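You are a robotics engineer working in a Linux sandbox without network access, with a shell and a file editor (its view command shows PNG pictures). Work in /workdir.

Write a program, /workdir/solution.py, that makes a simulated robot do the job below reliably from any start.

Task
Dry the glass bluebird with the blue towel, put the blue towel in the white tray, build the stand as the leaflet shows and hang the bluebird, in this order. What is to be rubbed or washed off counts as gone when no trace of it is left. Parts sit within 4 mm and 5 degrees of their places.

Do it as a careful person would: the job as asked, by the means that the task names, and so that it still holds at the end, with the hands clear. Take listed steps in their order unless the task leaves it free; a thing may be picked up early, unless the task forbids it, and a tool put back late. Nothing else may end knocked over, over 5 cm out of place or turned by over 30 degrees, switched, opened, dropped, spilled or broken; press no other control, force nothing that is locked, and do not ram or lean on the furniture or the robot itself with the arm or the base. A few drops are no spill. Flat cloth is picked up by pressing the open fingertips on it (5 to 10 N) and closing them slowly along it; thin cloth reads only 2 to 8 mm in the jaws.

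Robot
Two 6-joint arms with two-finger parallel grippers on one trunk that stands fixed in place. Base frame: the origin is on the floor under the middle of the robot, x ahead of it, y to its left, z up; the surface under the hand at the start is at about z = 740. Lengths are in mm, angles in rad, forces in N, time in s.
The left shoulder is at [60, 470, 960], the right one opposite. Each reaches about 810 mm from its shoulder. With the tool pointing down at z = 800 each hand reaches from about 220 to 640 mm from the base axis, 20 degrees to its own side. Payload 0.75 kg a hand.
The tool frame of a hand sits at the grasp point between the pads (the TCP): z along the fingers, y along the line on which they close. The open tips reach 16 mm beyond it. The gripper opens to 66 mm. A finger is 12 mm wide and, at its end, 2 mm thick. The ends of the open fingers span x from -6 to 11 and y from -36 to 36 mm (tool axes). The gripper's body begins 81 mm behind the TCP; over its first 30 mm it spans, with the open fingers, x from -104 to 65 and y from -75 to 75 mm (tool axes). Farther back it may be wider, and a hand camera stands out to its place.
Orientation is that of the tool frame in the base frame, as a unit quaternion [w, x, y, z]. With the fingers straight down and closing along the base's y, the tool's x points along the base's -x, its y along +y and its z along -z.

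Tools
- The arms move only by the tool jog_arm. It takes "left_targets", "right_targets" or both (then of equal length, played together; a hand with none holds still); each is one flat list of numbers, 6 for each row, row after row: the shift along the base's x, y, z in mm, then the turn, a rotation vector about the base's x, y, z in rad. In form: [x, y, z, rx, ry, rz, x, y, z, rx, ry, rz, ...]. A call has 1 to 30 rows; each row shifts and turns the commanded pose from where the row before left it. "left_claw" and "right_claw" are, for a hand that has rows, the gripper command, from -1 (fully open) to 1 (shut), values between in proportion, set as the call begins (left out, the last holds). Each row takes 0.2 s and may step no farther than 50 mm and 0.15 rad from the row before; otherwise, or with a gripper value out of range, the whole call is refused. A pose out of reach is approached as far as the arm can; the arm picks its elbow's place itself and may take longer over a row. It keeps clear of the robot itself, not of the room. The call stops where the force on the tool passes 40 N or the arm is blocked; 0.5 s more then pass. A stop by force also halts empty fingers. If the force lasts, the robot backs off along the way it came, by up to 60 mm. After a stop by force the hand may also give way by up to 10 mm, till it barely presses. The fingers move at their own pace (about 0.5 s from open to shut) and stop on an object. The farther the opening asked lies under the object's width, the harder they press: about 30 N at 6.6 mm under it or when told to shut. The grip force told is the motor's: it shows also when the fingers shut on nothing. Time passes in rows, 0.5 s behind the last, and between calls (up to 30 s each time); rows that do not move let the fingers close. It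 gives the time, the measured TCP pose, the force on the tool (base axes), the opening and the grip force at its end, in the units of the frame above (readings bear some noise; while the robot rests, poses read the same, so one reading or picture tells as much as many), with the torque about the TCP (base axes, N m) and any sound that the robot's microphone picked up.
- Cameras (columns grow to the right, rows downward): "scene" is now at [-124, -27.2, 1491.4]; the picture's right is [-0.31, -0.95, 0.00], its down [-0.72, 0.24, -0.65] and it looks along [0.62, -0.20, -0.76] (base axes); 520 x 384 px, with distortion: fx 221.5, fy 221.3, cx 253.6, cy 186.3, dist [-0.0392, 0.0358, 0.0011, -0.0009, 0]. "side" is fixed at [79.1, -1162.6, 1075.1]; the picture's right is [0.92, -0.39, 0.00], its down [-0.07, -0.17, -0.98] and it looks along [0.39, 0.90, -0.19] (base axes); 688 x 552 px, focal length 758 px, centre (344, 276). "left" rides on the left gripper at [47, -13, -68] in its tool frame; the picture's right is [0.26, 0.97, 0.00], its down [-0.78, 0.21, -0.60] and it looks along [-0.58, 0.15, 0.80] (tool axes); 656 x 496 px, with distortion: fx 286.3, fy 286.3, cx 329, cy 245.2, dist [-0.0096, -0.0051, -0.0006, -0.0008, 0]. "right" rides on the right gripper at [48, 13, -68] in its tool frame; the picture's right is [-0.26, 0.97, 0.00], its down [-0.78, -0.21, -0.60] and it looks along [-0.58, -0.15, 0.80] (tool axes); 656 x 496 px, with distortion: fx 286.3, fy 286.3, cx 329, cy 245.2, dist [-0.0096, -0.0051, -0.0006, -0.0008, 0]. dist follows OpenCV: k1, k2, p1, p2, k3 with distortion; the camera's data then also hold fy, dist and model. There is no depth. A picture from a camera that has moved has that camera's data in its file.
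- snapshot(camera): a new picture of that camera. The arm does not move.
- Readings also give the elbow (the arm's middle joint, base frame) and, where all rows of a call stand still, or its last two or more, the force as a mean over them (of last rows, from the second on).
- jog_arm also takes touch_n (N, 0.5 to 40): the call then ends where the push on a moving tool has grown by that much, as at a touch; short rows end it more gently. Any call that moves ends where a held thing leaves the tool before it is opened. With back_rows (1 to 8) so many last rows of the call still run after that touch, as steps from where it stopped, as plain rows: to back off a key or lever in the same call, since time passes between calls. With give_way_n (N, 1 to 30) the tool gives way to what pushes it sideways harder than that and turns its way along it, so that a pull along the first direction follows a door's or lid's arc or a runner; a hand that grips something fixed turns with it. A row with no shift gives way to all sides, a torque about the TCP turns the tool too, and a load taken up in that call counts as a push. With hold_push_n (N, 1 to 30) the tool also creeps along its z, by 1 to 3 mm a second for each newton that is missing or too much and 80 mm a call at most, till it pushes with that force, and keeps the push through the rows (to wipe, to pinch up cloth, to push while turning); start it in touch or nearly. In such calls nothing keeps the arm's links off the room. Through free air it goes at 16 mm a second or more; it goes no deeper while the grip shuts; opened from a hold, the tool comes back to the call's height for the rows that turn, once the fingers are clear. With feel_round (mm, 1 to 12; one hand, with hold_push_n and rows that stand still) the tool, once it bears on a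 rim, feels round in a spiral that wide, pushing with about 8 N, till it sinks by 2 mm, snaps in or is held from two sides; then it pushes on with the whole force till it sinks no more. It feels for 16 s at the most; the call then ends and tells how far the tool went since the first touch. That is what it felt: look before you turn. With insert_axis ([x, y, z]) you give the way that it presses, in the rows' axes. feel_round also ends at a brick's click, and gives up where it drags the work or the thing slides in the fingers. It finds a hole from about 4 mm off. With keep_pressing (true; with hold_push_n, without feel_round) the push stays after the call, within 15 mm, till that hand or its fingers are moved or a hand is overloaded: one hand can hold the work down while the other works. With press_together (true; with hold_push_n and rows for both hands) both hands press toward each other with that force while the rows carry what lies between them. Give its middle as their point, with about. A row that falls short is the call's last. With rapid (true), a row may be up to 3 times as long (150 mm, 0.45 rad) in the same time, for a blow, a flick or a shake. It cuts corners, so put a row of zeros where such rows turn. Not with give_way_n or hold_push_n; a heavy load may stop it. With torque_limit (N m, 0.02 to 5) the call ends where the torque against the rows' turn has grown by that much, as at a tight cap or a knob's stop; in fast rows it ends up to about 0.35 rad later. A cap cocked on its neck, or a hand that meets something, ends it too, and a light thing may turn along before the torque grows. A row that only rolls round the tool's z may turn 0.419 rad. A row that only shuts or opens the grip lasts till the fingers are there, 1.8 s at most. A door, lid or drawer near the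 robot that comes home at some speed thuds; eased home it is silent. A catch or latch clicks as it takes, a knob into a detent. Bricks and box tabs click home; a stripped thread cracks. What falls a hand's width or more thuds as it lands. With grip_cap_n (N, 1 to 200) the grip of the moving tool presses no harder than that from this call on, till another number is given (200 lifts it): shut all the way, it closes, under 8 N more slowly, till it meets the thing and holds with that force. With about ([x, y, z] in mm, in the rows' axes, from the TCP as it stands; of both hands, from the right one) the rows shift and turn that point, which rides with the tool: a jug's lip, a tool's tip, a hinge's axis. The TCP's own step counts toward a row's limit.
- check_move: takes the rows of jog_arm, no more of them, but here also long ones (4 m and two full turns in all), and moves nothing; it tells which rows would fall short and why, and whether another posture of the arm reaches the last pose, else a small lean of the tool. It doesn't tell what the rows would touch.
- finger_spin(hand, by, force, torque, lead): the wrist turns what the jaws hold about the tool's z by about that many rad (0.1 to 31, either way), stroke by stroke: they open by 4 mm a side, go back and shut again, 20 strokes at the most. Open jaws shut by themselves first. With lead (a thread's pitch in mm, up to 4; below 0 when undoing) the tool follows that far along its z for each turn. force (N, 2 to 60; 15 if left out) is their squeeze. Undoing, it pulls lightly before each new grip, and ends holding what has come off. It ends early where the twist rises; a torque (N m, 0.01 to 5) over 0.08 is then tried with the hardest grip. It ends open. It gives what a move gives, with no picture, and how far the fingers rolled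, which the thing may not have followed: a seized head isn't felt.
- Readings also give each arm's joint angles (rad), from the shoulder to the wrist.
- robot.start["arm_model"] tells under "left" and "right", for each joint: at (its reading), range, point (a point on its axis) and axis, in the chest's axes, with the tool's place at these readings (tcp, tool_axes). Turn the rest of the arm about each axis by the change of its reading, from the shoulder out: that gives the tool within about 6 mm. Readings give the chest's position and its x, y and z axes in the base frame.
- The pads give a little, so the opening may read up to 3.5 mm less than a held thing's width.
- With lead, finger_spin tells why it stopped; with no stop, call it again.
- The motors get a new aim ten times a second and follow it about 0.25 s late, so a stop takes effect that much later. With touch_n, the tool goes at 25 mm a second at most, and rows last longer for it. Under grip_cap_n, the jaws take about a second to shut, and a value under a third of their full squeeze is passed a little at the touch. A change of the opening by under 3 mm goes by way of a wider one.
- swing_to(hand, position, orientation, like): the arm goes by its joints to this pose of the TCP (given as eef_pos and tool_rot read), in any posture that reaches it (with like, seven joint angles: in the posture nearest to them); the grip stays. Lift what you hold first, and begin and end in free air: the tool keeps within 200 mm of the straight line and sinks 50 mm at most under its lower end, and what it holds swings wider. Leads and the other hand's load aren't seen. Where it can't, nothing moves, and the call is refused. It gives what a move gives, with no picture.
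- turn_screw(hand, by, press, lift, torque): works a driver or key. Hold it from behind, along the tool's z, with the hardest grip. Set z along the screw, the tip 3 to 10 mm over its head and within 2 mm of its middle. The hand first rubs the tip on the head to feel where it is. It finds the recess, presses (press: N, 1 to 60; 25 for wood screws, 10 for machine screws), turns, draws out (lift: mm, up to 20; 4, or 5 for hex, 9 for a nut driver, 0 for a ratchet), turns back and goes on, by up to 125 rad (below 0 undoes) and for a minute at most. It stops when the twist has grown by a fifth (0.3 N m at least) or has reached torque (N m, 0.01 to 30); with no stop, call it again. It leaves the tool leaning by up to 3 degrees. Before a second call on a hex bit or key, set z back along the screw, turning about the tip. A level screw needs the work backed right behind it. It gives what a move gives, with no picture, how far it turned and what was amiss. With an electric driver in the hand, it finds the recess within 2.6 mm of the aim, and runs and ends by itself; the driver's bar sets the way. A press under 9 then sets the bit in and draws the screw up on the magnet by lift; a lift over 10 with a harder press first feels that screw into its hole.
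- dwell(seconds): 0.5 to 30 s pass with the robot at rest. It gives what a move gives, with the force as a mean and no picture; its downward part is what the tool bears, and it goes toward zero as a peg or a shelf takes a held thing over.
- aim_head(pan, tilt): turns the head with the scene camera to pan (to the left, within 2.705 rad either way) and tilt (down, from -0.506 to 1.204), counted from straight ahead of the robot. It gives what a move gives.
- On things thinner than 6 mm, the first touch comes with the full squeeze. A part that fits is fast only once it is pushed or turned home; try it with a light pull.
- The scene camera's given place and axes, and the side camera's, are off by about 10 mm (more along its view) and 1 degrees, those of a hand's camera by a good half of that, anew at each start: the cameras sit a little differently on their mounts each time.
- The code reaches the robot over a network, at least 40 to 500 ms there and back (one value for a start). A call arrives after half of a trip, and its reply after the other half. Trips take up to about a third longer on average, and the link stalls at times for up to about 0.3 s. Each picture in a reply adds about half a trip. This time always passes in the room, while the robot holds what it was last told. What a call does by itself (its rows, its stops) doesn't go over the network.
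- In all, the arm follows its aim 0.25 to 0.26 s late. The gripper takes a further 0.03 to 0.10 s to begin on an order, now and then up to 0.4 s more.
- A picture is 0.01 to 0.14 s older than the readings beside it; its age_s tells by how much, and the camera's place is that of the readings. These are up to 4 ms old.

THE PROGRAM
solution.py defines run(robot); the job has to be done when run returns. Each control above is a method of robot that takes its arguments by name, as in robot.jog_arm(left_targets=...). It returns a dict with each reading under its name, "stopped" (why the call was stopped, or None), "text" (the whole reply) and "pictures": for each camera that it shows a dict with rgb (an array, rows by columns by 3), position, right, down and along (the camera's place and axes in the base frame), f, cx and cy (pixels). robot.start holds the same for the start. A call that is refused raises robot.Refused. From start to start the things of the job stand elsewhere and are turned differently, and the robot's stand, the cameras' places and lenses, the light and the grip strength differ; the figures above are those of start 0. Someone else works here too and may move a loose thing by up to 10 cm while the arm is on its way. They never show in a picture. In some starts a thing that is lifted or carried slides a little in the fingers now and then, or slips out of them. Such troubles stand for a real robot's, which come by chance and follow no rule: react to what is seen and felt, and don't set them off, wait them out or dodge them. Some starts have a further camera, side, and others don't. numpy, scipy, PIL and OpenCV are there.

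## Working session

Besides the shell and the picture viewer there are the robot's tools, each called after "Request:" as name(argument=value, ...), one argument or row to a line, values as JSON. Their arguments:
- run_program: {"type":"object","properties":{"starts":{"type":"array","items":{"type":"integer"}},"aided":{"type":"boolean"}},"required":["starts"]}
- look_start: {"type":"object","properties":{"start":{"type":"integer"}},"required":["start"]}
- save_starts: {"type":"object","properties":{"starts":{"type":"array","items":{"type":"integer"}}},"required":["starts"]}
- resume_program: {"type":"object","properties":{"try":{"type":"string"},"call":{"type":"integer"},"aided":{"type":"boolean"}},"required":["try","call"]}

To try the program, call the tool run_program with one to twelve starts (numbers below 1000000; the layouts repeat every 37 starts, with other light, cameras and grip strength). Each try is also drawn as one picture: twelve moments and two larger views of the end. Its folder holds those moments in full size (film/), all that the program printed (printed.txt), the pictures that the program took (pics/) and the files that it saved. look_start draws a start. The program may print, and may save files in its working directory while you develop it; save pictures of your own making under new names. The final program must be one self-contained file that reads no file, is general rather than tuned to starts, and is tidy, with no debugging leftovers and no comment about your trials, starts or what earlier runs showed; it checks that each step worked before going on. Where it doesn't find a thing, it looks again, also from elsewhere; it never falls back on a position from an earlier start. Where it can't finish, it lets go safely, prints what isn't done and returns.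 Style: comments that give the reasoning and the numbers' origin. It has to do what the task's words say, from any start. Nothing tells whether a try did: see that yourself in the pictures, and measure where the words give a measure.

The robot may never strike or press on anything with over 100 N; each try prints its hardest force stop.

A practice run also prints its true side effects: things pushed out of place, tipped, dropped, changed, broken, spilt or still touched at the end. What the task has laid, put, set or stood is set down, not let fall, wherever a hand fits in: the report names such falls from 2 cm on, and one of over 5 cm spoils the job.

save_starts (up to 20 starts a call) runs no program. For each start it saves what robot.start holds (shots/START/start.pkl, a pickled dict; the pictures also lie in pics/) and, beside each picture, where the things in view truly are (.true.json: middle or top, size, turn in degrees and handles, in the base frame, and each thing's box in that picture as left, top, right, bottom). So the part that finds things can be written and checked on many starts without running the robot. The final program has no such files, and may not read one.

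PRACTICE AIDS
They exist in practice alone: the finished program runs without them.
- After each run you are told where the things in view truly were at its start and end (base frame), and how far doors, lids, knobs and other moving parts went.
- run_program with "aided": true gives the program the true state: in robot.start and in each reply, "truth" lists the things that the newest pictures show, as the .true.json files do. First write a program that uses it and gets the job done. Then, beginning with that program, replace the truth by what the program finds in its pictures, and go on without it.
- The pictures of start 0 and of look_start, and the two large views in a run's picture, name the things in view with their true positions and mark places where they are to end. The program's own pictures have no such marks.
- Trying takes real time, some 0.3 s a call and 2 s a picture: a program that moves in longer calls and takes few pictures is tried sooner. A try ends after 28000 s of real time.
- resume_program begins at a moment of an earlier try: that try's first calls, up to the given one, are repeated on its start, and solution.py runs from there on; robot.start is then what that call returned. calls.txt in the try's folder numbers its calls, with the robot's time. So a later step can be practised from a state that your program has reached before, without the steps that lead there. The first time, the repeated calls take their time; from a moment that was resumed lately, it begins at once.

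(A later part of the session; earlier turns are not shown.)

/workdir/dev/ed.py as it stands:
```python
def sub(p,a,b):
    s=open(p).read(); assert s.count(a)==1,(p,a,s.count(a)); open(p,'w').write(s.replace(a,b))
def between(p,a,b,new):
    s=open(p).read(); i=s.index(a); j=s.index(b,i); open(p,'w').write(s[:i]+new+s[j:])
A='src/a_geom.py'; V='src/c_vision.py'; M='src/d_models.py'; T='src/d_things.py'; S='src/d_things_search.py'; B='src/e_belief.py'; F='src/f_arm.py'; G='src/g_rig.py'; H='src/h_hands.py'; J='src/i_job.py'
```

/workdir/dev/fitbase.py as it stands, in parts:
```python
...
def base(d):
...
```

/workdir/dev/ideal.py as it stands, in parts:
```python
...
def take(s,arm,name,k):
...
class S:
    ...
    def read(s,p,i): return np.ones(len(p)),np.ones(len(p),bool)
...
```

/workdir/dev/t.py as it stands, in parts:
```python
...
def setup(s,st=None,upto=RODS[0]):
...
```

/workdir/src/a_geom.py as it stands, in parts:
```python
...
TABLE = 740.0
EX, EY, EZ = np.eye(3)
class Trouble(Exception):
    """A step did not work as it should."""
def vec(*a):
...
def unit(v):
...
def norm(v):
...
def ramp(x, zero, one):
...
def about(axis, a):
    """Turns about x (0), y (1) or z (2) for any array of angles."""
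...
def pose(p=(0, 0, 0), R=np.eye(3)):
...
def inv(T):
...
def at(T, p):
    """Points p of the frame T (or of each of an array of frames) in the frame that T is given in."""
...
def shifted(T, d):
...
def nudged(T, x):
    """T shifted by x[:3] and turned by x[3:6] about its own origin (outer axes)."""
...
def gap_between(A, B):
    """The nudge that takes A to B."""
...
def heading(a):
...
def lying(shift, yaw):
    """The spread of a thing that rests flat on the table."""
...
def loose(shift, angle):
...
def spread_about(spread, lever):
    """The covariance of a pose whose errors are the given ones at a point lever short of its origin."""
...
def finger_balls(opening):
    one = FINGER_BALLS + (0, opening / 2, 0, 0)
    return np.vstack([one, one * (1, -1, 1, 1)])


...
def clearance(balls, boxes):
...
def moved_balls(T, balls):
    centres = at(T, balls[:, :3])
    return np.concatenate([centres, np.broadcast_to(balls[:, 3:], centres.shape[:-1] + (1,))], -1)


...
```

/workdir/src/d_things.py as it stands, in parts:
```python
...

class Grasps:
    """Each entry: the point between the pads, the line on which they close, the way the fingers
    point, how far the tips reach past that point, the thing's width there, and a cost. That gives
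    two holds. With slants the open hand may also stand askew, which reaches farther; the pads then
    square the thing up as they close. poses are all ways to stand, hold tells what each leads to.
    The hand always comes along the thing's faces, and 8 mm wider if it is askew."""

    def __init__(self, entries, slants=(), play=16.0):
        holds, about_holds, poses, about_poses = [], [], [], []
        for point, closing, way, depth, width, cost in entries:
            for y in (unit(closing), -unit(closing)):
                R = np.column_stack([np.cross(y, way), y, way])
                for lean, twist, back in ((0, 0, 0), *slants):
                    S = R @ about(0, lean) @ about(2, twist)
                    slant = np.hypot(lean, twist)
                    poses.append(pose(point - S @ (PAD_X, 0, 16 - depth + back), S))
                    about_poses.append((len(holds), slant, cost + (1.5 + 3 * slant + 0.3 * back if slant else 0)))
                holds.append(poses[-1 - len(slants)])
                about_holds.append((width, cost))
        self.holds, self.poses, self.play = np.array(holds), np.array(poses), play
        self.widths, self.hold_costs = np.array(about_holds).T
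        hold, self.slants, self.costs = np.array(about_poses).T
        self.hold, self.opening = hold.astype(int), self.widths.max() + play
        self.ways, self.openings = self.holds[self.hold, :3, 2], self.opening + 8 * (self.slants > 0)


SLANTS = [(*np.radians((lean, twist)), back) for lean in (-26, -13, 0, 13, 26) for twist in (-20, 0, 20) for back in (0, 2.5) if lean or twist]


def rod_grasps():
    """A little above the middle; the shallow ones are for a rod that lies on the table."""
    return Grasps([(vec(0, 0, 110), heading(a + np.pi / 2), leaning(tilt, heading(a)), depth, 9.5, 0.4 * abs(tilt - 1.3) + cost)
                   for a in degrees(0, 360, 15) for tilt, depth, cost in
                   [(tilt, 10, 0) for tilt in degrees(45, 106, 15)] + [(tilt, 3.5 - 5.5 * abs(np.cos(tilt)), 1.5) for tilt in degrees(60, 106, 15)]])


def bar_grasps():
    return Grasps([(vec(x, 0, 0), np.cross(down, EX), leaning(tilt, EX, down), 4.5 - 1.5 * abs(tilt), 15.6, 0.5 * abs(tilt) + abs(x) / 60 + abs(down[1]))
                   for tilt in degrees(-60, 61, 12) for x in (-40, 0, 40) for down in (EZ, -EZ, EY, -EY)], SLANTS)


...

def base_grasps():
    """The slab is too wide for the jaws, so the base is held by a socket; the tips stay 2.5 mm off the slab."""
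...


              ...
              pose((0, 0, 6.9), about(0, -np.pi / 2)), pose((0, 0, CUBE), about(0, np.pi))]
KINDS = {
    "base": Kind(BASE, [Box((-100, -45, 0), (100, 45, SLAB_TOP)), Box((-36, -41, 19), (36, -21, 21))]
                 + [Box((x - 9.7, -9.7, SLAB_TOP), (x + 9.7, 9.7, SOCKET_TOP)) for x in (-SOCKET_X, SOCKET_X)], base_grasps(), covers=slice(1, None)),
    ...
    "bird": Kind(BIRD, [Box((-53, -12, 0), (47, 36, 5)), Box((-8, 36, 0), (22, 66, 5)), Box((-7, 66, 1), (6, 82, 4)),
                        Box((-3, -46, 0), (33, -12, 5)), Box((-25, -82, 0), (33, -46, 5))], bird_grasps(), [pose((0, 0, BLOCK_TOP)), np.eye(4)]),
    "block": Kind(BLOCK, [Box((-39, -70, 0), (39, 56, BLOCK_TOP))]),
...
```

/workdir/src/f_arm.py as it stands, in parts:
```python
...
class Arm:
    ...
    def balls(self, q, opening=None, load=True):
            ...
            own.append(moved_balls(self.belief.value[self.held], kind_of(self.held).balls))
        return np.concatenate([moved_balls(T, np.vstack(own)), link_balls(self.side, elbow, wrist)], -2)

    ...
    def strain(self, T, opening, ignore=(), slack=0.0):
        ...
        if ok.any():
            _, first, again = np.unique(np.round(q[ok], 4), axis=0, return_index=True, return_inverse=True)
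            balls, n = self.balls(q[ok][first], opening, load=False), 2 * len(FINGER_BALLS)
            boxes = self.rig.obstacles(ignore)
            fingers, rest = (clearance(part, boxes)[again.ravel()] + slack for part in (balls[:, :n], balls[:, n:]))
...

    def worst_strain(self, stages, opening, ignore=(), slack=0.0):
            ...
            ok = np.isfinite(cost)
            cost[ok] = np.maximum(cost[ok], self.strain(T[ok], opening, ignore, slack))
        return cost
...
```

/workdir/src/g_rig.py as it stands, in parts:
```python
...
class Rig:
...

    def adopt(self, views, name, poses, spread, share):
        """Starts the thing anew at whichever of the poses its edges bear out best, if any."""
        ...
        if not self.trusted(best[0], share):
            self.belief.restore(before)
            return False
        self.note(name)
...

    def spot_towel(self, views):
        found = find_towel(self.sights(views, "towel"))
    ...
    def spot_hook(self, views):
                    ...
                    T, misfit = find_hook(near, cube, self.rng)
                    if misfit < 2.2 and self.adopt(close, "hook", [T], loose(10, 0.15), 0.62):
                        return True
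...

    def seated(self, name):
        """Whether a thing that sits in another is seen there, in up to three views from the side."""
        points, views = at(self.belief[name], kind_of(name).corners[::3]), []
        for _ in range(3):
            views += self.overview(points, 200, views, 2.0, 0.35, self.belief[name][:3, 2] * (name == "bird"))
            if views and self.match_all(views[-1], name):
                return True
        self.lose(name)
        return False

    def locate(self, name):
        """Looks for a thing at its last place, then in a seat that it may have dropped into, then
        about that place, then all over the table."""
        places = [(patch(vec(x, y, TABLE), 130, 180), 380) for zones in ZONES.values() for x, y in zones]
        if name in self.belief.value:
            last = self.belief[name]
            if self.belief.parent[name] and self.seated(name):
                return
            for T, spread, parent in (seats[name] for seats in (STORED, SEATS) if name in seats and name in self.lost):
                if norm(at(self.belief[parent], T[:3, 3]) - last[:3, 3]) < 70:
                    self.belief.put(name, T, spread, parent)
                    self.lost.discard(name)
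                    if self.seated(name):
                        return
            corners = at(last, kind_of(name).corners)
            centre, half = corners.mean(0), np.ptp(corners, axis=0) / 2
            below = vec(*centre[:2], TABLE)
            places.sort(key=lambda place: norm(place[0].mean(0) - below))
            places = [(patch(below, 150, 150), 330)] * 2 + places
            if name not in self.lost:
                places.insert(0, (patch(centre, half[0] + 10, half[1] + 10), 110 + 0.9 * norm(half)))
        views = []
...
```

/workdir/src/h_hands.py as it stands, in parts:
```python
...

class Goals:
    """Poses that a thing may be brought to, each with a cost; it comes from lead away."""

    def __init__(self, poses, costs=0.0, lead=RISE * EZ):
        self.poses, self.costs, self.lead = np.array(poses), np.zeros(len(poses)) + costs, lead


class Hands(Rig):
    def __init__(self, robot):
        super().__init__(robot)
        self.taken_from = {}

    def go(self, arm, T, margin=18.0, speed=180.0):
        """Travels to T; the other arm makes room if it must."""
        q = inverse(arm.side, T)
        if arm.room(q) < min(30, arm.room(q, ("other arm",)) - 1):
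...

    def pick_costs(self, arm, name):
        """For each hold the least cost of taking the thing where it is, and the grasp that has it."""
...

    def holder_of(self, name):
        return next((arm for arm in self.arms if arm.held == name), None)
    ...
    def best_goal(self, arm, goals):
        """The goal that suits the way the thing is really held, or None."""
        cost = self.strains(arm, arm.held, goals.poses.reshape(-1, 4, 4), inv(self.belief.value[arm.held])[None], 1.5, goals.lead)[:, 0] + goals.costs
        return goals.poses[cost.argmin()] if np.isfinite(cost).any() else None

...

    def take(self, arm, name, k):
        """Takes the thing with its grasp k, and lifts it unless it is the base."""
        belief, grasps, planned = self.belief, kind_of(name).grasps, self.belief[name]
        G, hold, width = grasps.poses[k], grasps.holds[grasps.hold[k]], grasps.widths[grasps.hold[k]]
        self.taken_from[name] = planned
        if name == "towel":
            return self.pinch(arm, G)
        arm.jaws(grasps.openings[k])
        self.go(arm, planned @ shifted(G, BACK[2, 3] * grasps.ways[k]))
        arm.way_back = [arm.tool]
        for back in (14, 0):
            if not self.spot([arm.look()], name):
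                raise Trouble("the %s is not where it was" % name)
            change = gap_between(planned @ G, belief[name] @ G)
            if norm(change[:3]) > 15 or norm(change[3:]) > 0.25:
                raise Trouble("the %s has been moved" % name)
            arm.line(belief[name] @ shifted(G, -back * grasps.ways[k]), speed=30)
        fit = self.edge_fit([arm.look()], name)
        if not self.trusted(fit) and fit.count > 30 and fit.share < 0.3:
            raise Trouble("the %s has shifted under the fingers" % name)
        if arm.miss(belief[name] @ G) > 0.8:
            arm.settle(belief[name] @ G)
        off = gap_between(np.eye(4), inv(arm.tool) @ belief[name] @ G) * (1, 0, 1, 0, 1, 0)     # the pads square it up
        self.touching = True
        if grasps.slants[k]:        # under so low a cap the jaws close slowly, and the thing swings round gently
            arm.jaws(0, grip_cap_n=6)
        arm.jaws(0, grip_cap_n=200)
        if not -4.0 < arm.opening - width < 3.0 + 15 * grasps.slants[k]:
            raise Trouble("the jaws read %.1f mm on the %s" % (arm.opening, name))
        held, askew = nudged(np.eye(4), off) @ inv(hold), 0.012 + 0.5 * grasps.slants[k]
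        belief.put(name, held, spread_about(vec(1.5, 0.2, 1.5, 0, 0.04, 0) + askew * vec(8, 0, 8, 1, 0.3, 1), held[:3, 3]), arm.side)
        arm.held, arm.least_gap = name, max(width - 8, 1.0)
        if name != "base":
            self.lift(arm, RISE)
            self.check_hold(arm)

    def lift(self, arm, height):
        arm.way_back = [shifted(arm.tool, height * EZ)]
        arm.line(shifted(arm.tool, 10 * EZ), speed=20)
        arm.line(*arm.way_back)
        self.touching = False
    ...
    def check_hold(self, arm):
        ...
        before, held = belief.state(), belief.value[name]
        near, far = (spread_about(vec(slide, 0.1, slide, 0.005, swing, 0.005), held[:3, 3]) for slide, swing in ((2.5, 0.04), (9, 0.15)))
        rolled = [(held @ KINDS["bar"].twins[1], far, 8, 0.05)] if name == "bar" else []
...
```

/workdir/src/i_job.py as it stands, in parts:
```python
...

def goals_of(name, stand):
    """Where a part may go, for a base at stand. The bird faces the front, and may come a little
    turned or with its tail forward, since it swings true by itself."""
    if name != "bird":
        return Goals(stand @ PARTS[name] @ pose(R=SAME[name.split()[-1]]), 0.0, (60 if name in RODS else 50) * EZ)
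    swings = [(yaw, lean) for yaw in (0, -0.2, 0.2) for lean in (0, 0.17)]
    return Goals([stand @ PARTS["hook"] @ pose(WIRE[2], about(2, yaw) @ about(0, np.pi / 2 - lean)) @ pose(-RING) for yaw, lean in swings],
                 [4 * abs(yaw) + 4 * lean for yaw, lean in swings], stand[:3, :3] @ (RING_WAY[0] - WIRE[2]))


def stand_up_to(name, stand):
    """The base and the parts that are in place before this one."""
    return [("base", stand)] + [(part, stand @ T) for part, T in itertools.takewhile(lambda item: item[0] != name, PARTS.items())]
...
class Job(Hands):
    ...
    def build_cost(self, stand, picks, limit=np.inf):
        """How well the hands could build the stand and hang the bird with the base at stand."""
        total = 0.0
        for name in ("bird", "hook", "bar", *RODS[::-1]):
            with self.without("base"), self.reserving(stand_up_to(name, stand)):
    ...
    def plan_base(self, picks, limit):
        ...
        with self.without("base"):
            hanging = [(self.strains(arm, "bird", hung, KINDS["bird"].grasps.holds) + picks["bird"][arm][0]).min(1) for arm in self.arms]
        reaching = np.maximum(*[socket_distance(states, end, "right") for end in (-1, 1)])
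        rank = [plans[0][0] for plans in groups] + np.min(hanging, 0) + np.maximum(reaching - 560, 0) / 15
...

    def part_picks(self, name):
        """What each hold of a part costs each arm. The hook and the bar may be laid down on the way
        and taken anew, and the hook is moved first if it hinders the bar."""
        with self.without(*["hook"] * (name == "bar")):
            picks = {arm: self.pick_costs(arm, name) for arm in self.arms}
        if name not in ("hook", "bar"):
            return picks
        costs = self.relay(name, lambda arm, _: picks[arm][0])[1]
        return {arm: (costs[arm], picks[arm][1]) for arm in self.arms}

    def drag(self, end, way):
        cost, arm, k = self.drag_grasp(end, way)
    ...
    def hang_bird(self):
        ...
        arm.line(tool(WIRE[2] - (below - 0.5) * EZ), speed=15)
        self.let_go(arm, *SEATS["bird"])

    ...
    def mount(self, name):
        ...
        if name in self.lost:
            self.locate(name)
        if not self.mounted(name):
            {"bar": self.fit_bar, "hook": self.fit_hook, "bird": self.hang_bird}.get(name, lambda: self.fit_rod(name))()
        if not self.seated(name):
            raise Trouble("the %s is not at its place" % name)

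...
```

View /workdir/dev/bird.png

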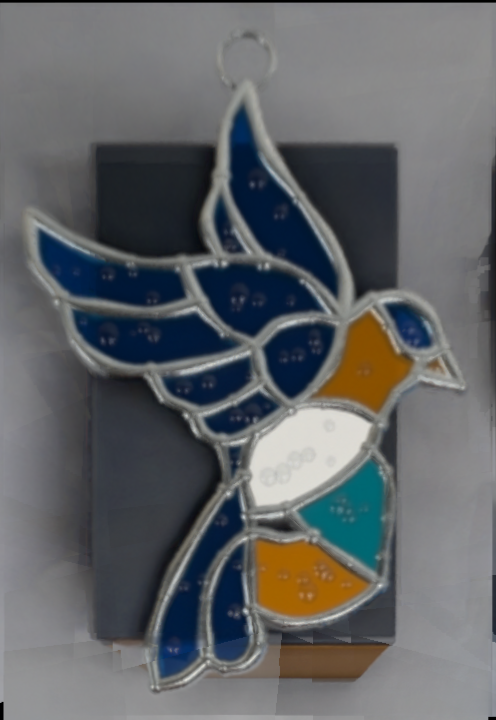

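```bash
cd /workdir && for r in 134 64; do echo == $r; grep -n "mount bird" runs/018_start$r/trace.txt | head -1; awk '/mount bird/{f=1} f' runs/018_start$r/trace.txt | grep -v "fit \(base\|first\|second\|bar\)" | head -70; done; cat runs/018_start64/printed.txt
```

```text
== 134
362:  889  98 mount bird
  889  98 mount bird
  889  98   locate bird
  895  99     fit bird 0.99/248/0 d0.1/0.0
  895  99   choose bird <4.58,L,1> at [ 14.7 -18.2  14.2] way [ 0.  -0.5 -0.9] close [-1.  0.  0.] slant 0.00
  895  99   take L bird 1
  900 100     fit bird 0.99/227/2 d0.1/0.0
  903 101     fit bird 0.98/225/2 d0.0/0.0
  905 102     fit bird 0.97/221/1 d0.0/0.0
  914 102     line miss [-2.7  1.6 -3.3] F [ 8. -2. -7.] gap 41.4
  916 102     line miss [-4.2  1.2 -4.3] F [ 5. -1. -6.] gap 41.4
  916 102     check_hold L
  916 103       NOFIT bird 0.28/205/17 d1.5/3.0
  916 103   best_goal L G6:0.0 -> (303,137,873;-83) 0s
  934 103   REPLY clock: 933.7 left_eef_pos: [238.6, 84.6, 919.4] left_tool_rot: [0.339, -0.22, 0.911, -0.081] left_wrist_force: [-0.5, -2.3, -6.1] left_wrist_torque: [0.2, -0.16, 0.08] left_finger_gap: 0.1 left_grasp_force: 23.1 left_joint angles: [1.447, 0.269, 0.0, 1.876, -0.829, 1.073, 2.361] left_elbow: [80.7, 3
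  934 103   TROUBLE the bird slipped out of the left hand
  934 103 recover
  934 103 mount bird
  934 103   locate bird
  939 104     fit bird 0.77/199/0 d1.4/2.4
  939 104   locate bird
  945 105     NOFIT bird 0.45/246/13 d5.7/0.0
  945 105     NOFIT bird 0.49/246/0 d0.8/0.0
  945 105     NOFIT bird 0.48/246/12 d5.7/0.0
  951 106     NOFIT bird 0.34/489/14 d5.0/0.0
  951 106     fit bird 0.75/181/33 d3.4/1.4
  951 106   relay bird . -> <G88:7.4,.> 1s
  951 106   TROUBLE no hand can get a fitting hold of the bird
  951 106 recover
  951 106 mount bird
  951 106   locate bird
  959 107     NOFIT bird 0.89/93/7 d1.2/0.0
  959 107     NOFIT bird 0.52/245/0 d1.2/0.2
  959 107     fit bird 0.89/93/7 d1.2/0.0
  959 107   relay bird . -> <G88:7.4,.> 1s
  959 107   TROUBLE no hand can get a fitting hold of the bird
  959 107 recover
  959 107 mount bird
  959 107   locate bird
  966 108     NOFIT bird 0.23/95/1 d0.4/0.0
  966 108     NOFIT bird 0.40/240/0 d1.5/0.6
  966 108     NOFIT bird 0.23/95/1 d0.4/0.0
  972 109     NOFIT bird 0.25/134/3 d0.3/0.0
  972 109     NOFIT bird 0.35/401/2 d2.9/0.1
  972 109     NOFIT bird 0.25/134/3 d0.3/0.0
  979 110     fit bird 0.77/215/26 d3.6/3.3
  979 110   relay bird . -> <G87:7.4,.> 1s
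  979 110   TROUBLE no hand can get a fitting hold of the bird
  979 110 recover
  979 110 mount bird
  979 110   locate bird
  986 111     NOFIT bird 0.11/93/0 d0.3/0.0
  986 111     NOFIT bird 0.42/248/0 d1.8/0.2
  986 111     NOFIT bird 0.11/93/0 d0.3/0.0
  993 112     NOFIT bird 0.17/183/2 d0.2/0.0
  993 112     NOFIT bird 0.58/117/1 d5.6/5.2
  993 112     NOFIT bird 0.17/183/2 d0.3/0.0
 1037 117     NOFIT bird 0.39/423/23 d3.5/0.3
 1045 118     NOFIT bird 0.58/397/23 d2.1/10.0
 1052 119     fit bird 0.67/542/39 d1.0/6.1
 1052 119   relay bird . -> <G88:7.5,.> 1s
 1052 119   TROUBLE no hand can get a fitting hold of the bird
 1052 119 recover
 1052 119 mount bird
 1052 119   locate bird
 1061 120     NOFIT bird 0.14/161/0 d0.5/0.0
 1067 121     NOFIT bird 0.17/402/6 d2.0/0.1
 1067 121     NOFIT bird 0.39/424/2 d1.6/0.8
 1067 121     NOFIT bird 0.15/400/1 d0.7/0.1
 1072 122     NOFIT bird 0.47/665/33 d1.3/0.4
 1086 124     fit bird 0.66/144/8 d4.7/0.6
== 64
298:  612  80 mount bird
  612  80 mount bird
  612  80   locate bird
  621  81     fit bird 0.99/248/0 d0.0/0.0
  621  81   choose bird <3.14,L,3> at [ 14.7 -20.5  15.6] way [ 0.  -0.3 -0.9] close [-1.  0.  0.] slant 0.00
  621  81   take L bird 3
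  626  82     fit bird 0.99/232/2 d0.2/0.0
  629  83     fit bird 0.98/230/1 d0.0/0.0
  630  84     fit bird 0.97/229/0 d0.0/0.0
  635  84     line miss [-1.2  0.6 -5.6] F [ 5. -2. -8.] gap 44.6
  638  84     line miss [-1.3  0.4 -5.5] F [ 7. -4. -8.] gap 44.5
  638  84     check_hold L
  638  85       fit bird 0.96/215/3 d0.6/1.0
  638  85   best_goal L G6:0.0 -> (405,-17,873;-94) 0s
  645  85   REPLY clock: 644.7 left_eef_pos: [509.3, 162.2, 927.7] left_tool_rot: [0.305, -0.077, 0.937, 0.154] left_wrist_force: [-9.6, 11.7, -1.3] left_wrist_torque: [-0.06, -0.11, -0.14] left_finger_gap: 0.2 left_grasp_force: 21.1 left_joint angles: [0.834, 0.607, 0.0, 1.271, -0.737, 1.216, 1.246] left_elbow: [208
  645  85   TROUBLE the bird slipped out of the left hand
  645  85 recover
  645  85 mount bird
  645  85   locate bird
  650  86     fit bird 0.96/239/0 d1.2/0.9
  650  86   locate bird
  655  87     NOFIT bird 0.99/225/1 d0.9/0.0
  655  87     NOFIT bird 0.99/225/0 d3.2/1.1
  655  87     fit bird 0.99/225/1 d0.9/0.0
  655  87   relay bird . -> <G22:7.2,.> 0s
  655  87   TROUBLE no hand can get a fitting hold of the bird
  655  87 recover
  655  87 mount bird
  655  87   locate bird
  659  88     fit bird 0.97/242/0 d0.2/0.0
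  659  88   relay bird . -> <G23:7.2,.> 0s
  659  88   TROUBLE no hand can get a fitting hold of the bird
  659  88 recover
  659  88 mount bird
  659  88   locate bird
  663  89     fit bird 0.98/247/0 d0.0/0.0
  663  89   relay bird . -> <G23:7.2,.> 0s
  663  89   TROUBLE no hand can get a fitting hold of the bird
  663  89 recover
  663  89 mount bird
  663  89   locate bird
  667  90     fit bird 1.00/248/2 d0.4/0.0
  667  90   relay bird . -> <G25:7.2,.> 0s
  667  90   TROUBLE no hand can get a fitting hold of the bird
  667  90 recover
  667  90 mount bird
  667  90   locate bird
  670  91     fit bird 0.98/245/0 d0.1/0.0
  670  91   relay bird . -> <G24:7.2,.> 0s
  670  91   TROUBLE no hand can get a fitting hold of the bird
  670  91 recover
  670  91 mount bird
  670  91   locate bird
  674  92     fit bird 0.99/248/0 d0.0/0.0
  674  92   relay bird . -> <G23:7.2,.> 0s
  674  92   TROUBLE no hand can get a fitting hold of the bird
  674  92 recover
  674  92 mount bird
  674  92   locate bird
  680  93     fit bird 0.99/223/2 d0.2/0.0
  680  93   relay bird . -> <G24:7.2,.> 0s
  680  93   TROUBLE no hand can get a fitting hold of the bird
  680  93 recover
  680  93 withdraw
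Trouble: the base is not where it was
Trouble: the bird slipped out of the left hand
Trouble: no hand can get a fitting hold of the bird
Trouble: no hand can get a fitting hold of the bird
Trouble: no hand can get a fitting hold of the bird
Trouble: no hand can get a fitting hold of the bird
Trouble: no hand can get a fitting hold of the bird
Trouble: no hand can get a fitting hold of the bird
Trouble: no hand can get a fitting hold of the bird
Not done: hang the bluebird.
clock 686.8 looks 93
```

```bash
cd /workdir && cat > dev/holds.py <<'EOF'
import sys,glob,re,collections
out=collections.defaultdict(list)
for f in sorted(sum([glob.glob('/workdir/runs/%s*/trace.txt'%p) for p in sys.argv[1:]],[])):
    L=open(f).read().split('\n')
    for i,l in enumerate(L):
        if 'check_hold' in l:
            for m in L[i+1:i+2]:
                g=re.search(r'(NOFIT|fit) (\D+) (\d\.\d+)/(\d+)/(\d+) d([\d.]+)/([\d.]+)',m)
                if g: out[g[2].split()[-1]].append((g[1]=='fit',float(g[3]),int(g[4]),float(g[6]),float(g[7]),f.split('/')[-2]))
for k,v in out.items():
    print(k,len(v),'bad',[(x[1],x[2],x[5]) for x in v if not x[0]])
    s=sorted(x[1] for x in v); print('   shares',s[:6],s[len(s)//2],'counts',sorted(x[2] for x in v)[:4],'moves',sorted((x[3],x[4]) for x in v if x[0])[-5:])
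EOF
python3 dev/holds.py 016 017 018; cat dev/t.py | head -40
```

```text
upright 80 bad [(0.34, 50, '016_start54'), (0.41, 83, '016_start54')]
   shares [0.34, 0.41, 0.55, 0.57, 0.81, 0.83] 0.96 counts [22, 22, 26, 26] moves [(6.4, 2.6), (9.3, 3.8), (10.1, 2.2), (10.5, 5.2), (17.8, 4.2)]
bar 39 bad []
   shares [0.69, 0.71, 0.73, 0.73, 0.73, 0.79] 0.93 counts [37, 37, 39, 41] moves [(2.1, 0.8), (2.8, 1.1), (3.0, 0.4), (4.8, 3.2), (6.9, 2.9)]
hook 40 bad []
   shares [0.67, 0.71, 0.72, 0.77, 0.79, 0.83] 0.93 counts [24, 24, 27, 29] moves [(2.4, 0.6), (2.5, 1.9), (2.6, 0.4), (5.4, 12.5), (5.7, 1.9)]
bird 30 bad [(0.28, 205, '018_start134')]
   shares [0.28, 0.83, 0.84, 0.84, 0.88, 0.9] 0.94 counts [165, 166, 169, 169] moves [(1.2, 1.2), (1.2, 2.0), (1.3, 1.5), (1.4, 3.2), (1.5, 1.7)]
exec(open('/workdir/dev/sim.py').read())
def setup(s,st=None,upto=RODS[0]):
    job=make(s); b=job.belief; b.put('towel',job.tray_goals().poses[0],lying(1,.01))
    if st: b.put('base',flat(st[0],st[1],np.radians(st[2])),lying(1,.01))
    for n,T in stand_up_to(upto,np.eye(4))[1:]: b.put(n,T,lying(1,.01),'base')
    return job,b
if __name__=='__main__':
  for s,st in ((18,(420,30,-159)),(19,(408,26,-118)),(23,None)):
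    job,b=setup(s,st); print(s,' '.join(n+sh(b[n]) for n in job.things()),job.low,job.high)
    for name in ('hook','bar'):
        picks={a:job.pick_costs(a,name) for a in job.arms}
        G,c=job.relay(name,lambda a,_:picks[a][0])
        print(name,'free',len(job.free_places(name)[0]),'stations',len(G.costs),[(a.side,int(np.isfinite(picks[a][0]).sum()),round(picks[a][0].min(),1),int(np.isfinite(c[a]).sum())) for a in job.arms])
        print('   choose',job.choose(name,goals_of(name,b['base']),{a:(c[a],picks[a][1]) for a in job.arms})[0])
```

```bash
cd /workdir && cp -r src dev/src_018 && cat > /tmp/e1.py <<'EOF'
exec(open('/workdir/dev/ed.py').read())
sub(A,'''    one = FINGER_BALLS + (0, opening / 2, 0, 0)
    return np.vstack([one, one * (1, -1, 1, 1)])''','''    one = FINGER_BALLS + np.multiply.outer(opening, (0, 0.5, 0, 0))[..., None, :]
    return np.concatenate([one, one * (1, -1, 1, 1)], -2)''')
sub(A,'''    centres = at(T, balls[:, :3])
    return np.concatenate([centres, np.broadcast_to(balls[:, 3:],''','''    centres = at(T, balls[..., :3])
    return np.concatenate([centres, np.broadcast_to(balls[..., 3:],''')
sub(F,'''np.concatenate([moved_balls(T, np.vstack(own)), link_balls(self.side, elbow, wrist)], -2)''','''np.concatenate([moved_balls(T, part) for part in own] + [link_balls(self.side, elbow, wrist)], -2)''')
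sub(F,'''            _, first, again = np.unique(np.round(q[ok], 4), axis=0, return_index=True, return_inverse=True)
            balls, n = self.balls(q[ok][first], opening, load=False), 2 * len(FINGER_BALLS)
''','''            cases, again = np.unique(np.round(np.c_[q[ok], np.broadcast_to(opening, ok.shape)[ok]], 4), axis=0, return_inverse=True)
            balls, n = self.balls(cases[:, :6], cases[:, 6], load=False), 2 * len(FINGER_BALLS)
''')
sub(F,'self.strain(T[ok], opening, ignore, slack))','self.strain(T[ok], np.broadcast_to(opening, ok.shape)[ok], ignore, slack))')
between(T,'class Grasps:','def base_grasps','''class Grasps:
    """Each entry: the point between the pads, the line on which they close, the way the fingers
    point, how far the tips reach past that point, the thing's width there, and a cost. That gives
    two holds. poses are all the ways for the open hand to stand, and hold tells what each leads to.
    With slants it may stand askew, which reaches farther; the pads then square the thing up as they
    close. It opens by play more than the width, or where room is short by only TIGHT, and always
    comes along the thing's faces. give is by how much the hold may be shallower than it should."""

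    def __init__(self, entries, slants=(), play=16.0, give=0.0):
        point, closing, way, depth, width, cost = (np.repeat(column, 2, axis=0) for column in zip(*entries))
        closing = unit(closing) * np.resize((1, -1), len(cost))[:, None]
        lean, twist, room = np.array([(*slant, room) for slant in ((0, 0), *slants) for room in (play, TIGHT)[:1 + (give > 0)]]).T
        R = np.stack([np.cross(closing, way), closing, way], -1)[:, None] @ about(0, lean) @ about(2, twist)
        poses = pose(point[:, None] - PAD_X * R[..., 0] - (16 - depth)[:, None, None] * R[..., 2], R)
        self.holds, self.widths, self.hold_costs, self.play, self.give = poses[:, 0], width, cost, play, give
        self.poses, self.hold = poses.reshape(-1, 4, 4), np.repeat(np.arange(len(cost)), len(room))
        self.ways, self.slants = way[self.hold], np.tile(np.hypot(lean, twist), len(cost))
        self.costs = (cost[:, None] + 1.5 * (room < play)).ravel() + (1.5 + 3 * self.slants) * (self.slants > 0)
        self.openings = (width[:, None] + room + 14 * (np.abs(lean) + np.abs(twist))).ravel()      # 14 mm: about a pad's diagonal

    def over(self, place, floor):
        """The tool poses for a thing at place, each raised as far as it must and may be to keep the
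        fingertips 0.8 mm over the floor, and these rises."""
        T = place @ self.poses
        up = np.c_[T[:, 2, 0], -np.abs(T[:, 2, 1]), T[:, 2, 2]]         # for the lower finger
        lowest = T[:, 2, 3] + up[:, 1] * self.openings / 2 + (up @ FINGER_BALLS[:, :3].T - FINGER_BALLS[:, 3]).min(1)
        rise = np.clip(floor + 0.8 - lowest, 0, self.give)
        return shifted(T, rise[:, None] * EZ), rise


TIGHT = 6.0
SLANTS = [np.radians((lean, twist)) for lean in (-26, -13, 0, 13, 26) for twist in (-20, 0, 20) if lean or twist]


def rod_grasps():
    """A little above the middle; the shallow ones are for a rod that lies on the table."""
    deep = [(110, tilt, 10, 0) for tilt in degrees(45, 106, 15)]
    shallow = [(z, tilt, 3.5 - 5.5 * abs(np.cos(tilt)), 1.5 + abs(z - 100) / 30) for z in (60, 100, 150) for tilt in degrees(30, 151, 20)]
    return Grasps([(z * EZ, heading(a + np.pi / 2), leaning(tilt, heading(a)), depth, 9.5, 0.4 * abs(tilt - 1.3) + cost)
                   for a in degrees(0, 360, 15) for z, tilt, depth, cost in deep + shallow], give=1.5)


def bar_grasps():
    return Grasps([(vec(x, 0, 0), np.cross(down, EX), leaning(tilt, EX, down), 4.5 - 1.5 * abs(tilt), 15.6, 0.5 * abs(tilt) + abs(x) / 60 + abs(down[1]))
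                   for tilt in degrees(-60, 61, 12) for x in (-80, -40, 0, 40, 80) for down in (EZ, -EZ, EY, -EY)], SLANTS, give=5.0)


def hook_grasps():
    """By the cube's two free sides; else by its front and back, with the tips stopping 2.5 mm short
    of the wire's axis; else, only to move it, by the peg."""
    sides = [(vec(0, 0, 8), EX, leaning(tilt, EY), 4, 13.6, 0.3 * abs(tilt)) for tilt in degrees(-180, 180, 12)]
    front = [(WIRE[0] * EZ, EY, leaning(tilt, EX), -2.5, 13.6, 0.8 + 0.25 * (10 - abs(6.7 * np.sin(tilt)) - abs(1.05 + 7.25 * np.cos(tilt))))
             for tilt in degrees(-180, 180, 12)]
    peg = [(vec(0, 0, -11), closing, leaning(tilt, np.cross(closing, EZ), EZ), 3, 5.8, 1.5) for closing in (EX, EY) for tilt in degrees(-96, 97, 12)]
    return Grasps(sides + front + peg, SLANTS, 14.0, 3.0)


def bird_grasps():
    """By its rim, from either face, between two points that face each other. Best is across the tail's
    root, with one pad in the notch behind it and one on the belly; the others are for a bird that has
    fallen. The lower corner of a leaning fingertip is aimed at the points, 1 mm over what the bird lies on."""
    pairs = [((-7, -30), (36.5, -30), 0), ((-29, 27), (-29, -3.5), 3), ((-8.5, -35), (34.5, -57), 4), ((-11.5, 35), (14, 41), 4),
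             ((-38, 30), (-45, 3), 4), ((-25, -67), (3, -70), 4)]
    entries = []
    for (a, b, cost), down, tilt in itertools.product(pairs, (-EZ, EZ), degrees(-50, 51, 10)):
        a, b = vec(*a, 2.5), vec(*b, 2.5)
        along = np.cross(EZ, unit(b - a))
        entries.append(((a + b) / 2 + 5.2 * np.sin(tilt) * along, b - a, leaning(tilt, along, down),
                        (1.5 - 4 * abs(np.sin(tilt))) / np.cos(tilt), norm(b - a), cost + abs(tilt) + 6 * tilt ** 2))
    return Grasps(entries, play=10.0, give=0.8)


''')
EOF
python3 /tmp/e1.py && grep -n "opening\b" src/h_hands.py src/i_job.py
```

```text
src/h_hands.py:37:        return arm.worst_strain([T, T @ BACK, shifted(T, lead)], kind_of(name).grasps.opening, (name,), slack)
src/h_hands.py:44:        for opening in np.unique(grasps.openings):
src/h_hands.py:45:            k = grasps.openings == opening
src/h_hands.py:46:            cost[k] += arm.worst_strain([T[k], starts[k], shifted(T[k], RISE * EZ)], opening, (name,))
src/h_hands.py:174:        if not -4.0 < arm.opening - width < 3.0 + 15 * grasps.slants[k]:
src/h_hands.py:175:            raise Trouble("the jaws read %.1f mm on the %s" % (arm.opening, name))
src/h_hands.py:200:        for opening in (50, 35, 20, 8, 0):
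src/h_hands.py:201:            arm.jaws(opening)
src/h_hands.py:202:        if arm.opening < 0.8:
src/h_hands.py:234:        arm.jaws(min(arm.opening + kind_of(name).grasps.play - 2, 66))
src/h_hands.py:281:                        arm.jaws(min(arm.opening + 14, 66))
```

```bash
cd /workdir && cat > /tmp/e2.py <<'EOF'
exec(open('/workdir/dev/ed.py').read())
sub(T,'''        self.openings = (width[:, None] + room + 14 * (np.abs(lean) + np.abs(twist))).ravel()      # 14 mm: about a pad's diagonal
''','''        self.openings = (width[:, None] + room + 14 * (np.abs(lean) + np.abs(twist))).ravel()      # 14 mm: about a pad's diagonal
        self.opening = width.max() + play
''')
sub(T,'''bird_grasps(), [pose((0, 0, BLOCK_TOP)), np.eye(4)]),''','''bird_grasps(), [np.eye(4), FACE_DOWN]),''')
sub(T,'''KINDS = {
''','''FACE_DOWN = pose(RING, about(1, np.pi)) @ pose(-RING)       # the bird turned over about its ring
KINDS = {
''')
between(H,'class Goals:','    def go(self','''class Goals:
    """Poses that a thing may be brought to, each with a cost. It comes from lead away, and must be
    held within span of its origin."""

    def __init__(self, poses, costs=0.0, lead=RISE * EZ, span=np.inf):
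        self.poses, self.costs, self.lead, self.span = np.reshape(poses, (-1, 4, 4)), np.zeros(len(poses)) + costs, lead, span


class Hands(Rig):
    def __init__(self, robot):
        super().__init__(robot)
        self.taken_from = {}
        self.failed = {name: np.zeros(len(kind_of(name).grasps.holds)) for name in ("towel", "base", *SEATS)}    # tries, for each hold

''')
between(H,'    def pick_costs','    def holder_of','''    def grasp_poses(self, name):
        kind, place = kind_of(name), self.belief[name]
        return kind.grasps.over(place, max(TABLE, at(place, kind.corners)[:, 2].min()))

    def pick_costs(self, arm, name):
        """For each hold the least cost of taking the thing where it is, and the grasp that has it."""
        kind, place, (T, rise) = kind_of(name), self.belief[name], self.grasp_poses(name)
        grasps, starts = kind.grasps, shifted(T, BACK[2, 3] * kind.grasps.ways @ place[:3, :3].T)
        cost = grasps.costs + 0.3 * rise + arm.worst_strain([T, starts, shifted(T, RISE * EZ)], grasps.openings, (name, "towel"))
        k = np.isfinite(cost) & (grasps.slants > 0)
        if k.any():         # the thing must not swing into another as it is squared up
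            before, after = moved_balls(place, kind.balls), moved_balls(T[k] @ inv(grasps.holds[grasps.hold[k]]), kind.balls)
            boxes = self.obstacles((name, "table", "towel"))
            gaps = np.minimum(clearance(after, boxes), clearance((before + after) / 2, boxes))
            cost[k] += np.where(gaps > min(8, clearance(before, boxes) - 1), 0, np.inf)
        cost = cost.reshape(len(grasps.holds), -1)
        return cost.min(1) + 2 * self.failed[name], cost.argmin(1) + cost.shape[1] * np.arange(len(cost))

    def goal_costs(self, arm, name, goals, holds, slack=0.0):
        """For each goal and each hold."""
        cost = self.strains(arm, name, goals.poses, holds, slack, goals.lead) + goals.costs[:, None]
        return np.where(np.linalg.norm(holds[:, :3, 3], axis=1) < goals.span, cost, np.inf)

    def put_costs(self, arm, name, goals, which):
        """For each hold in which, the least cost of bringing the thing to a goal."""
        holds = kind_of(name).grasps.holds
        cost = np.full(len(holds), np.inf)
        cost[which] = self.goal_costs(arm, name, goals, holds[which]).min(0, initial=np.inf)
        return cost

    def choose(self, name, goals, picks):
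        """The cost, arm and grasp that best suit both the thing's present place and a goal. The
        dearer picks are only reckoned with if they might still win."""
        best, least = (np.inf, None, None), min(cost.min() for cost, _ in picks.values())
        for (low, high), arm in itertools.product(((0, least + 1), (least + 1, np.inf)), picks):
            cost, grasp = picks[arm]
            cost = cost + self.put_costs(arm, name, goals, (cost >= low) & (cost < min(high, best[0] - 0.5)))
            if cost.min() < best[0]:
                best = cost.min(), arm, grasp[cost.argmin()]
        return best

''')
sub(H,'''        cost = self.strains(arm, arm.held, goals.poses.reshape(-1, 4, 4), inv(self.belief.value[arm.held])[None], 1.5, goals.lead)[:, 0] + goals.costs
''','''        cost = self.goal_costs(arm, arm.held, goals, inv(self.belief.value[arm.held])[None], 1.5)[:, 0]
''')
between(H,'    def take(self','    def lift','''    def take(self, arm, name, k):
        """Takes the thing with its grasp k. A hold that fails is less likely to be chosen again."""
        hold, self.taken_from[name] = kind_of(name).grasps.hold[k], self.belief[name]
        G = inv(self.belief[name]) @ self.grasp_poses(name)[0][k]
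        self.failed[name][hold] += 1
        if name == "towel":
            self.pinch(arm, G)
        else:
            self.reach_for(arm, name, G, k)
            self.grip(arm, name, k)
        self.failed[name][hold] -= 1

    def reach_for(self, arm, name, G, k):
        """Brings the open hand to G in the thing's frame, looking at the thing at each stage."""
        belief, grasps, planned = self.belief, kind_of(name).grasps, self.belief[name]
        start, close = (shifted(G, back * grasps.ways[k]) for back in (BACK[2, 3], -18))
        arm.jaws(grasps.openings[k])
        self.go(arm, planned @ start)
        arm.way_back = [arm.tool]
        for stage in (close, G):
            if not self.spot([arm.look()], name):
                raise Trouble("the %s is not where it was" % name)
            change = gap_between(planned @ G, belief[name] @ G)
            if norm(change[:3]) > 15 or norm(change[3:]) > 0.25:
                raise Trouble("the %s has been moved" % name)
            if stage is G and arm.miss(belief[name] @ close) > grasps.openings[k] / 10:
                arm.settle(belief[name] @ close, 1.2)
            arm.line(belief[name] @ stage, speed=30)
        fit = self.edge_fit([arm.look()], name)
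        if not self.trusted(fit) and fit.count > 30 and fit.share < 0.3:
            raise Trouble("the %s has shifted under the fingers" % name)
        if arm.miss(belief[name] @ G) > 0.8:
            arm.settle(belief[name] @ G)

    def grip(self, arm, name, k):
        """Shuts the jaws, and lifts the thing unless it is the base."""
        belief, grasps, place, tool = self.belief, kind_of(name).grasps, self.belief[name], arm.tool
        width, slant, seated = grasps.widths[grasps.hold[k]], grasps.slants[k], belief.parent[name]
        off = gap_between(np.eye(4), inv(tool) @ place @ grasps.poses[k]) * (1, 0, 1, 0, 1, 0)     # the pads square it up
        self.touching = True
        if slant:       # under so low a cap the jaws close slowly, and the thing swings round gently
            arm.jaws(0, grip_cap_n=6)
        arm.jaws(0, grip_cap_n=200)
        if not -4.0 < arm.opening - width < 3.0 + 15 * slant:
            raise Trouble("the jaws read %.1f mm on the %s" % (arm.opening, name))
        held = nudged(np.eye(4), off) @ inv(grasps.holds[grasps.hold[k]])
        belief.put(name, held, spread_about(vec(1.5, 0.2, 1.5, 0, 0.04, 0) + (0.012 + 0.5 * slant) * vec(8, 0, 8, 1, 0.3, 1), held[:3, 3]), arm.side)
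        arm.held, arm.least_gap = name, max(width - 8, 1.0)
        if name != "base":
            self.lift(arm, RISE)
            if not self.check_hold(arm) and not seated:
                self.touching = True
                arm.line(tool, speed=25)
                self.let_go(arm, place, loose(5, 0.1))
                raise Trouble("the %s did not sit in the jaws as it should" % name)

''')
between(H,'''        near, far = (spread_about''','''            belief.restore(before)
            belief.value[name] = T''','''        near, far, askew = (spread_about(vec(slide, across, slide, tip, swing, tip), held[:3, 3])
                            for slide, across, swing, tip in ((2.5, 0.1, 0.04, 0.005), (9, 0.1, 0.15, 0.005), (4, 2, 0.1, 0.12)))
        rolled = [(held @ KINDS["bar"].twins[1], far, 8, 0.05)] if name == "bar" else []
        for T, spread, tries, handicap in [(held, near, 3, 0.0), (held, far, 16, 0.12), (held, askew, 16, 0.2), *rolled]:
''')
between(G,'    def adopt(','    def spot_towel','''    def adopt(self, views, name, guesses, share):
        """Starts the thing anew at whichever guess its edges bear out best, if any. A guess is a
        pose, its spread and a handicap."""
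        before, best = self.belief.state(), None
        for T, spread, handicap in guesses:
            self.belief.put(name, T, spread)
            fit = self.edge_fit(views, name, 8 if handicap else 4, None if handicap else T)
            if best is None or fit.score - handicap * fit.count > best[0]:
                best = fit.score - handicap * fit.count, fit, self.belief.state()
        self.belief.restore(best[2])
        if not self.trusted(best[1], share):
            self.belief.restore(before)
            return False
        self.note(name)
        return True

    def spot(self, views, name):
        """Finds a thing in the views, also where someone has moved it; tells whether it did."""
        known, kind = name in self.things(), kind_of(name)
        stay = self.edge_fit(views, name, 4) if known else None
        if name == "hook" or (known and self.belief.parent[name]):      # a search in one view cannot tell their poses
            return known and self.trusted(stay, 0.55)
        if name in self.lost and name in SEATS:
            return len(views) > 1 and self.spot_fallen(views, name)
        sights, looks = self.sights(views, name), LOOKS[name.split()[-1]]
        rests = kind.rests if name != "bird" else np.concatenate([[pose(BLOCK_TOP * EZ)] * 2, kind.rests])
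        found, value = search(sights, looks, rests, self.rng)
        if value > 0.72 and not (known and likeness(sights, looks, self.belief[name][None])[0] > value - 0.06):
            share = max(0.6, stay.share + 0.1 if known else 0)
            if known and self.trusted(self.edge_fit(views, name, 2, found), share):       # it was the arm that was off
                return True
            if self.adopt(views, name, [(found @ twin, lying(40, 0.2), 0) for twin in kind.twins], share):
                return True
        if known and name in SEATS and len(kind.twins) > 1:      # only its holes tell which way up the bar is, only its thin end a rod's direction
            twin, held = self.belief[name] @ kind.twins[1], self.belief.state()
            self.belief.put(name, twin, np.maximum(self.belief.doubt(name), lying(4, 0.03)))
            fit = self.edge_fit(views, name, 4)
            if fit.score > stay.score + 6 and self.trusted(fit, 0.6):
                return True
            self.belief.restore(held)
        return known and self.trusted(stay, 0.55)

    def spot_fallen(self, views, name):
        """A thing that fell may lie on another or lean on it, which takes two views to tell. That has
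        to explain the edges clearly better than lying flat on the table does."""
        kind, sights, guesses = kind_of(name), self.sights(views, name), []
        raised = np.concatenate([shifted(kind.rests, height * EZ) for height in (10, SLAB_TOP, 32, BLOCK_TOP)])
        for rests, spread, handicap in ((kind.rests, lying(40, 0.2), 0), (raised, loose(8, 0.15), 0.1)):
            found, value = search(sights, LOOKS[name.split()[-1]], rests, self.rng)
            guesses += [(found @ twin, spread, handicap) for twin in kind.twins if value > 0.5]
        return bool(guesses) and self.adopt(views, name, guesses, 0.62)

''')
sub(G,'self.adopt(close, "hook", [T], loose(10, 0.15), 0.62)','self.adopt(close, "hook", [(T, loose(10, 0.15), 0)], 0.62)')
between(G,'    def seated(','            corners = at(last, kind_of(name).corners)','''    def seated(self, name):
        """Whether a thing that sits in another is seen there, in up to three views from the side."""
        points, views = at(self.belief[name], kind_of(name).corners[::3]), []
        for _ in range(3):
            views += self.overview(points, 200, views, 2.0, 0.35, -self.belief["base"][:3, 1] * (name == "bird"))
            if views and self.match_all(views[-1], name):
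                return True
        return False

    def locate(self, name):
        """Looks for a thing at its last place, then in a seat that it may have dropped into, then
        about that place, then all over the table."""
        places = [(patch(vec(x, y, TABLE), 130, 180), 380) for zones in ZONES.values() for x, y in zones]
        if name in self.belief.value:
            last = self.belief[name]
            if self.belief.parent[name]:
                if self.seated(name):
                    return
                self.locate("base")         # someone may have moved the whole stand
                if self.seated(name):
                    return
                self.lose(name)
            else:
                for T, spread, parent in (seats[name] for seats in (STORED, SEATS) if name in seats and name in self.lost):
                    if norm(at(self.belief[parent], T[:3, 3]) - last[:3, 3]) < 70:
                        self.belief.put(name, T, spread, parent)
                        self.lost.discard(name)
                        if self.seated(name):
                            return
                        self.lose(name)
''')
sub(J,'''        if not self.seated(name):
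            raise Trouble("the %s is not at its place" % name)''','''        self.locate(name)
        if not self.mounted(name):
            raise Trouble("the %s is not at its place" % name)''')
between(J,'def goals_of','def stand_up_to','''def goals_of(name, stand):
    """Where a part may go, for a base at stand. The bar must not be held over its holes. The bird
    may come a little turned or with its tail forward, since it swings true by itself. It faces the
    front, unless it has fallen on its face; the glass is the same from behind."""
    if name != "bird":
        return Goals(stand @ PARTS[name] @ pose(R=SAME[name.split()[-1]]), 0.0, (60 if name in RODS else 50) * EZ, 62 if name == "bar" else np.inf)
    swings = list(itertools.product((0, -0.2, 0.2), (0, 0.17), (np.eye(4), FACE_DOWN)))
    return Goals([stand @ PARTS["hook"] @ pose(WIRE[2], about(2, yaw) @ about(0, np.pi / 2 - lean)) @ pose(-RING) @ face for yaw, lean, face in swings],
                 [4 * abs(yaw) + 4 * lean + 3 * (face is FACE_DOWN) for yaw, lean, face in swings], stand[:3, :3] @ (RING_WAY[0] - WIRE[2]))


''')
sub(J,'''        self.let_go(arm, *SEATS["bird"])''','''        seat, *rest = SEATS["bird"]
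        self.let_go(arm, seat @ FACE_DOWN if lean[1, 2] > 0 else seat, *rest)''')
sub(J,'''        total = 0.0
        for name in ("bird", "hook"''','''        total = 3 * ramp(at(stand, RING_WAY[0])[0], 330, 250)       # glass is not carried near the table's front edge
        for name in ("bird", "hook"''')
sub(J,'''            hanging = [(self.strains(arm, "bird", hung, KINDS["bird"].grasps.holds) + picks["bird"][arm][0]).min(1) for arm in self.arms]
''','''            hanging = [(self.strains(arm, "bird", hung, KINDS["bird"].grasps.holds[cheap]) + cost[cheap]).min(1)
                       for arm, (cost, _) in picks["bird"].items() for cheap in [np.argsort(cost)[:14]]]
''')
between(J,'    def part_picks','    def drag(self','''    def part_picks(self, name):
        """What each hold of a part costs each arm. The hook and the bar may be laid down on the way
        and taken anew, and whichever hinders the other is taken first."""
        with self.without(*{"bar": ["hook"], "hook": ["bar"]}.get(name, [])):
            picks = {arm: self.pick_costs(arm, name) for arm in self.arms}
            costs = self.relay(name, lambda arm, _: picks[arm][0])[1] if name in ("hook", "bar") else {arm: picks[arm][0] for arm in self.arms}
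        if not np.isfinite(list(costs.values())).any():        # then it tells nothing about where to build
            costs = {arm: kind_of(name).grasps.hold_costs for arm in self.arms}
        return {arm: (costs[arm], picks[arm][1]) for arm in self.arms}

''')
EOF
python3 /tmp/e2.py && cat > dev/t3.py <<'EOF'
exec(open('/workdir/dev/t.py').read().split("if __name__")[0])
job,b=setup(27)
for n in ('bird','bar','hook',RODS[0],'towel','base'):
    t0=time.time(); p={a:job.pick_costs(a,n) for a in job.arms}; G=kind_of(n).grasps
    print(n,len(G.holds),len(G.poses),'%.2fs'%(time.time()-t0),[(int(np.isfinite(c).sum()),round(c.min(),1)) for c,_ in p.values()])
G=KINDS['bird'].grasps; T,r=job.grasp_poses('bird'); print(r[:44:4]); print(job.pick_costs(job.left,'bird')[0][:22])
EOF
python3 dev/t3.py
```

```text
bird 264 528 0.02s [(103, np.float64(1.1)), (0, np.float64(inf))]
bar 440 13200 0.03s [(0, np.float64(inf)), (22, np.float64(6.7))]
hook 188 5640 0.07s [(0, np.float64(inf)), (33, np.float64(0.7))]
first upright 1248 2496 0.05s [(0, np.float64(inf)), (217, np.float64(0.7))]
towel 240 240 0.02s [(0, np.float64(inf)), (214, np.float64(0.6))]
base 384 384 0.02s [(49, np.float64(1.0)), (5, np.float64(1.7))]
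[0.54 0.32 0.14 0.01 0.   0.   0.   0.   0.   0.   0.16]
[ inf  inf  inf  inf 3.93 3.9  2.56 2.41 1.73 1.53 1.25 1.12 1.47 1.46 2.26 2.33 3.51 3.61 5.   5.14 6.82 6.89]
```

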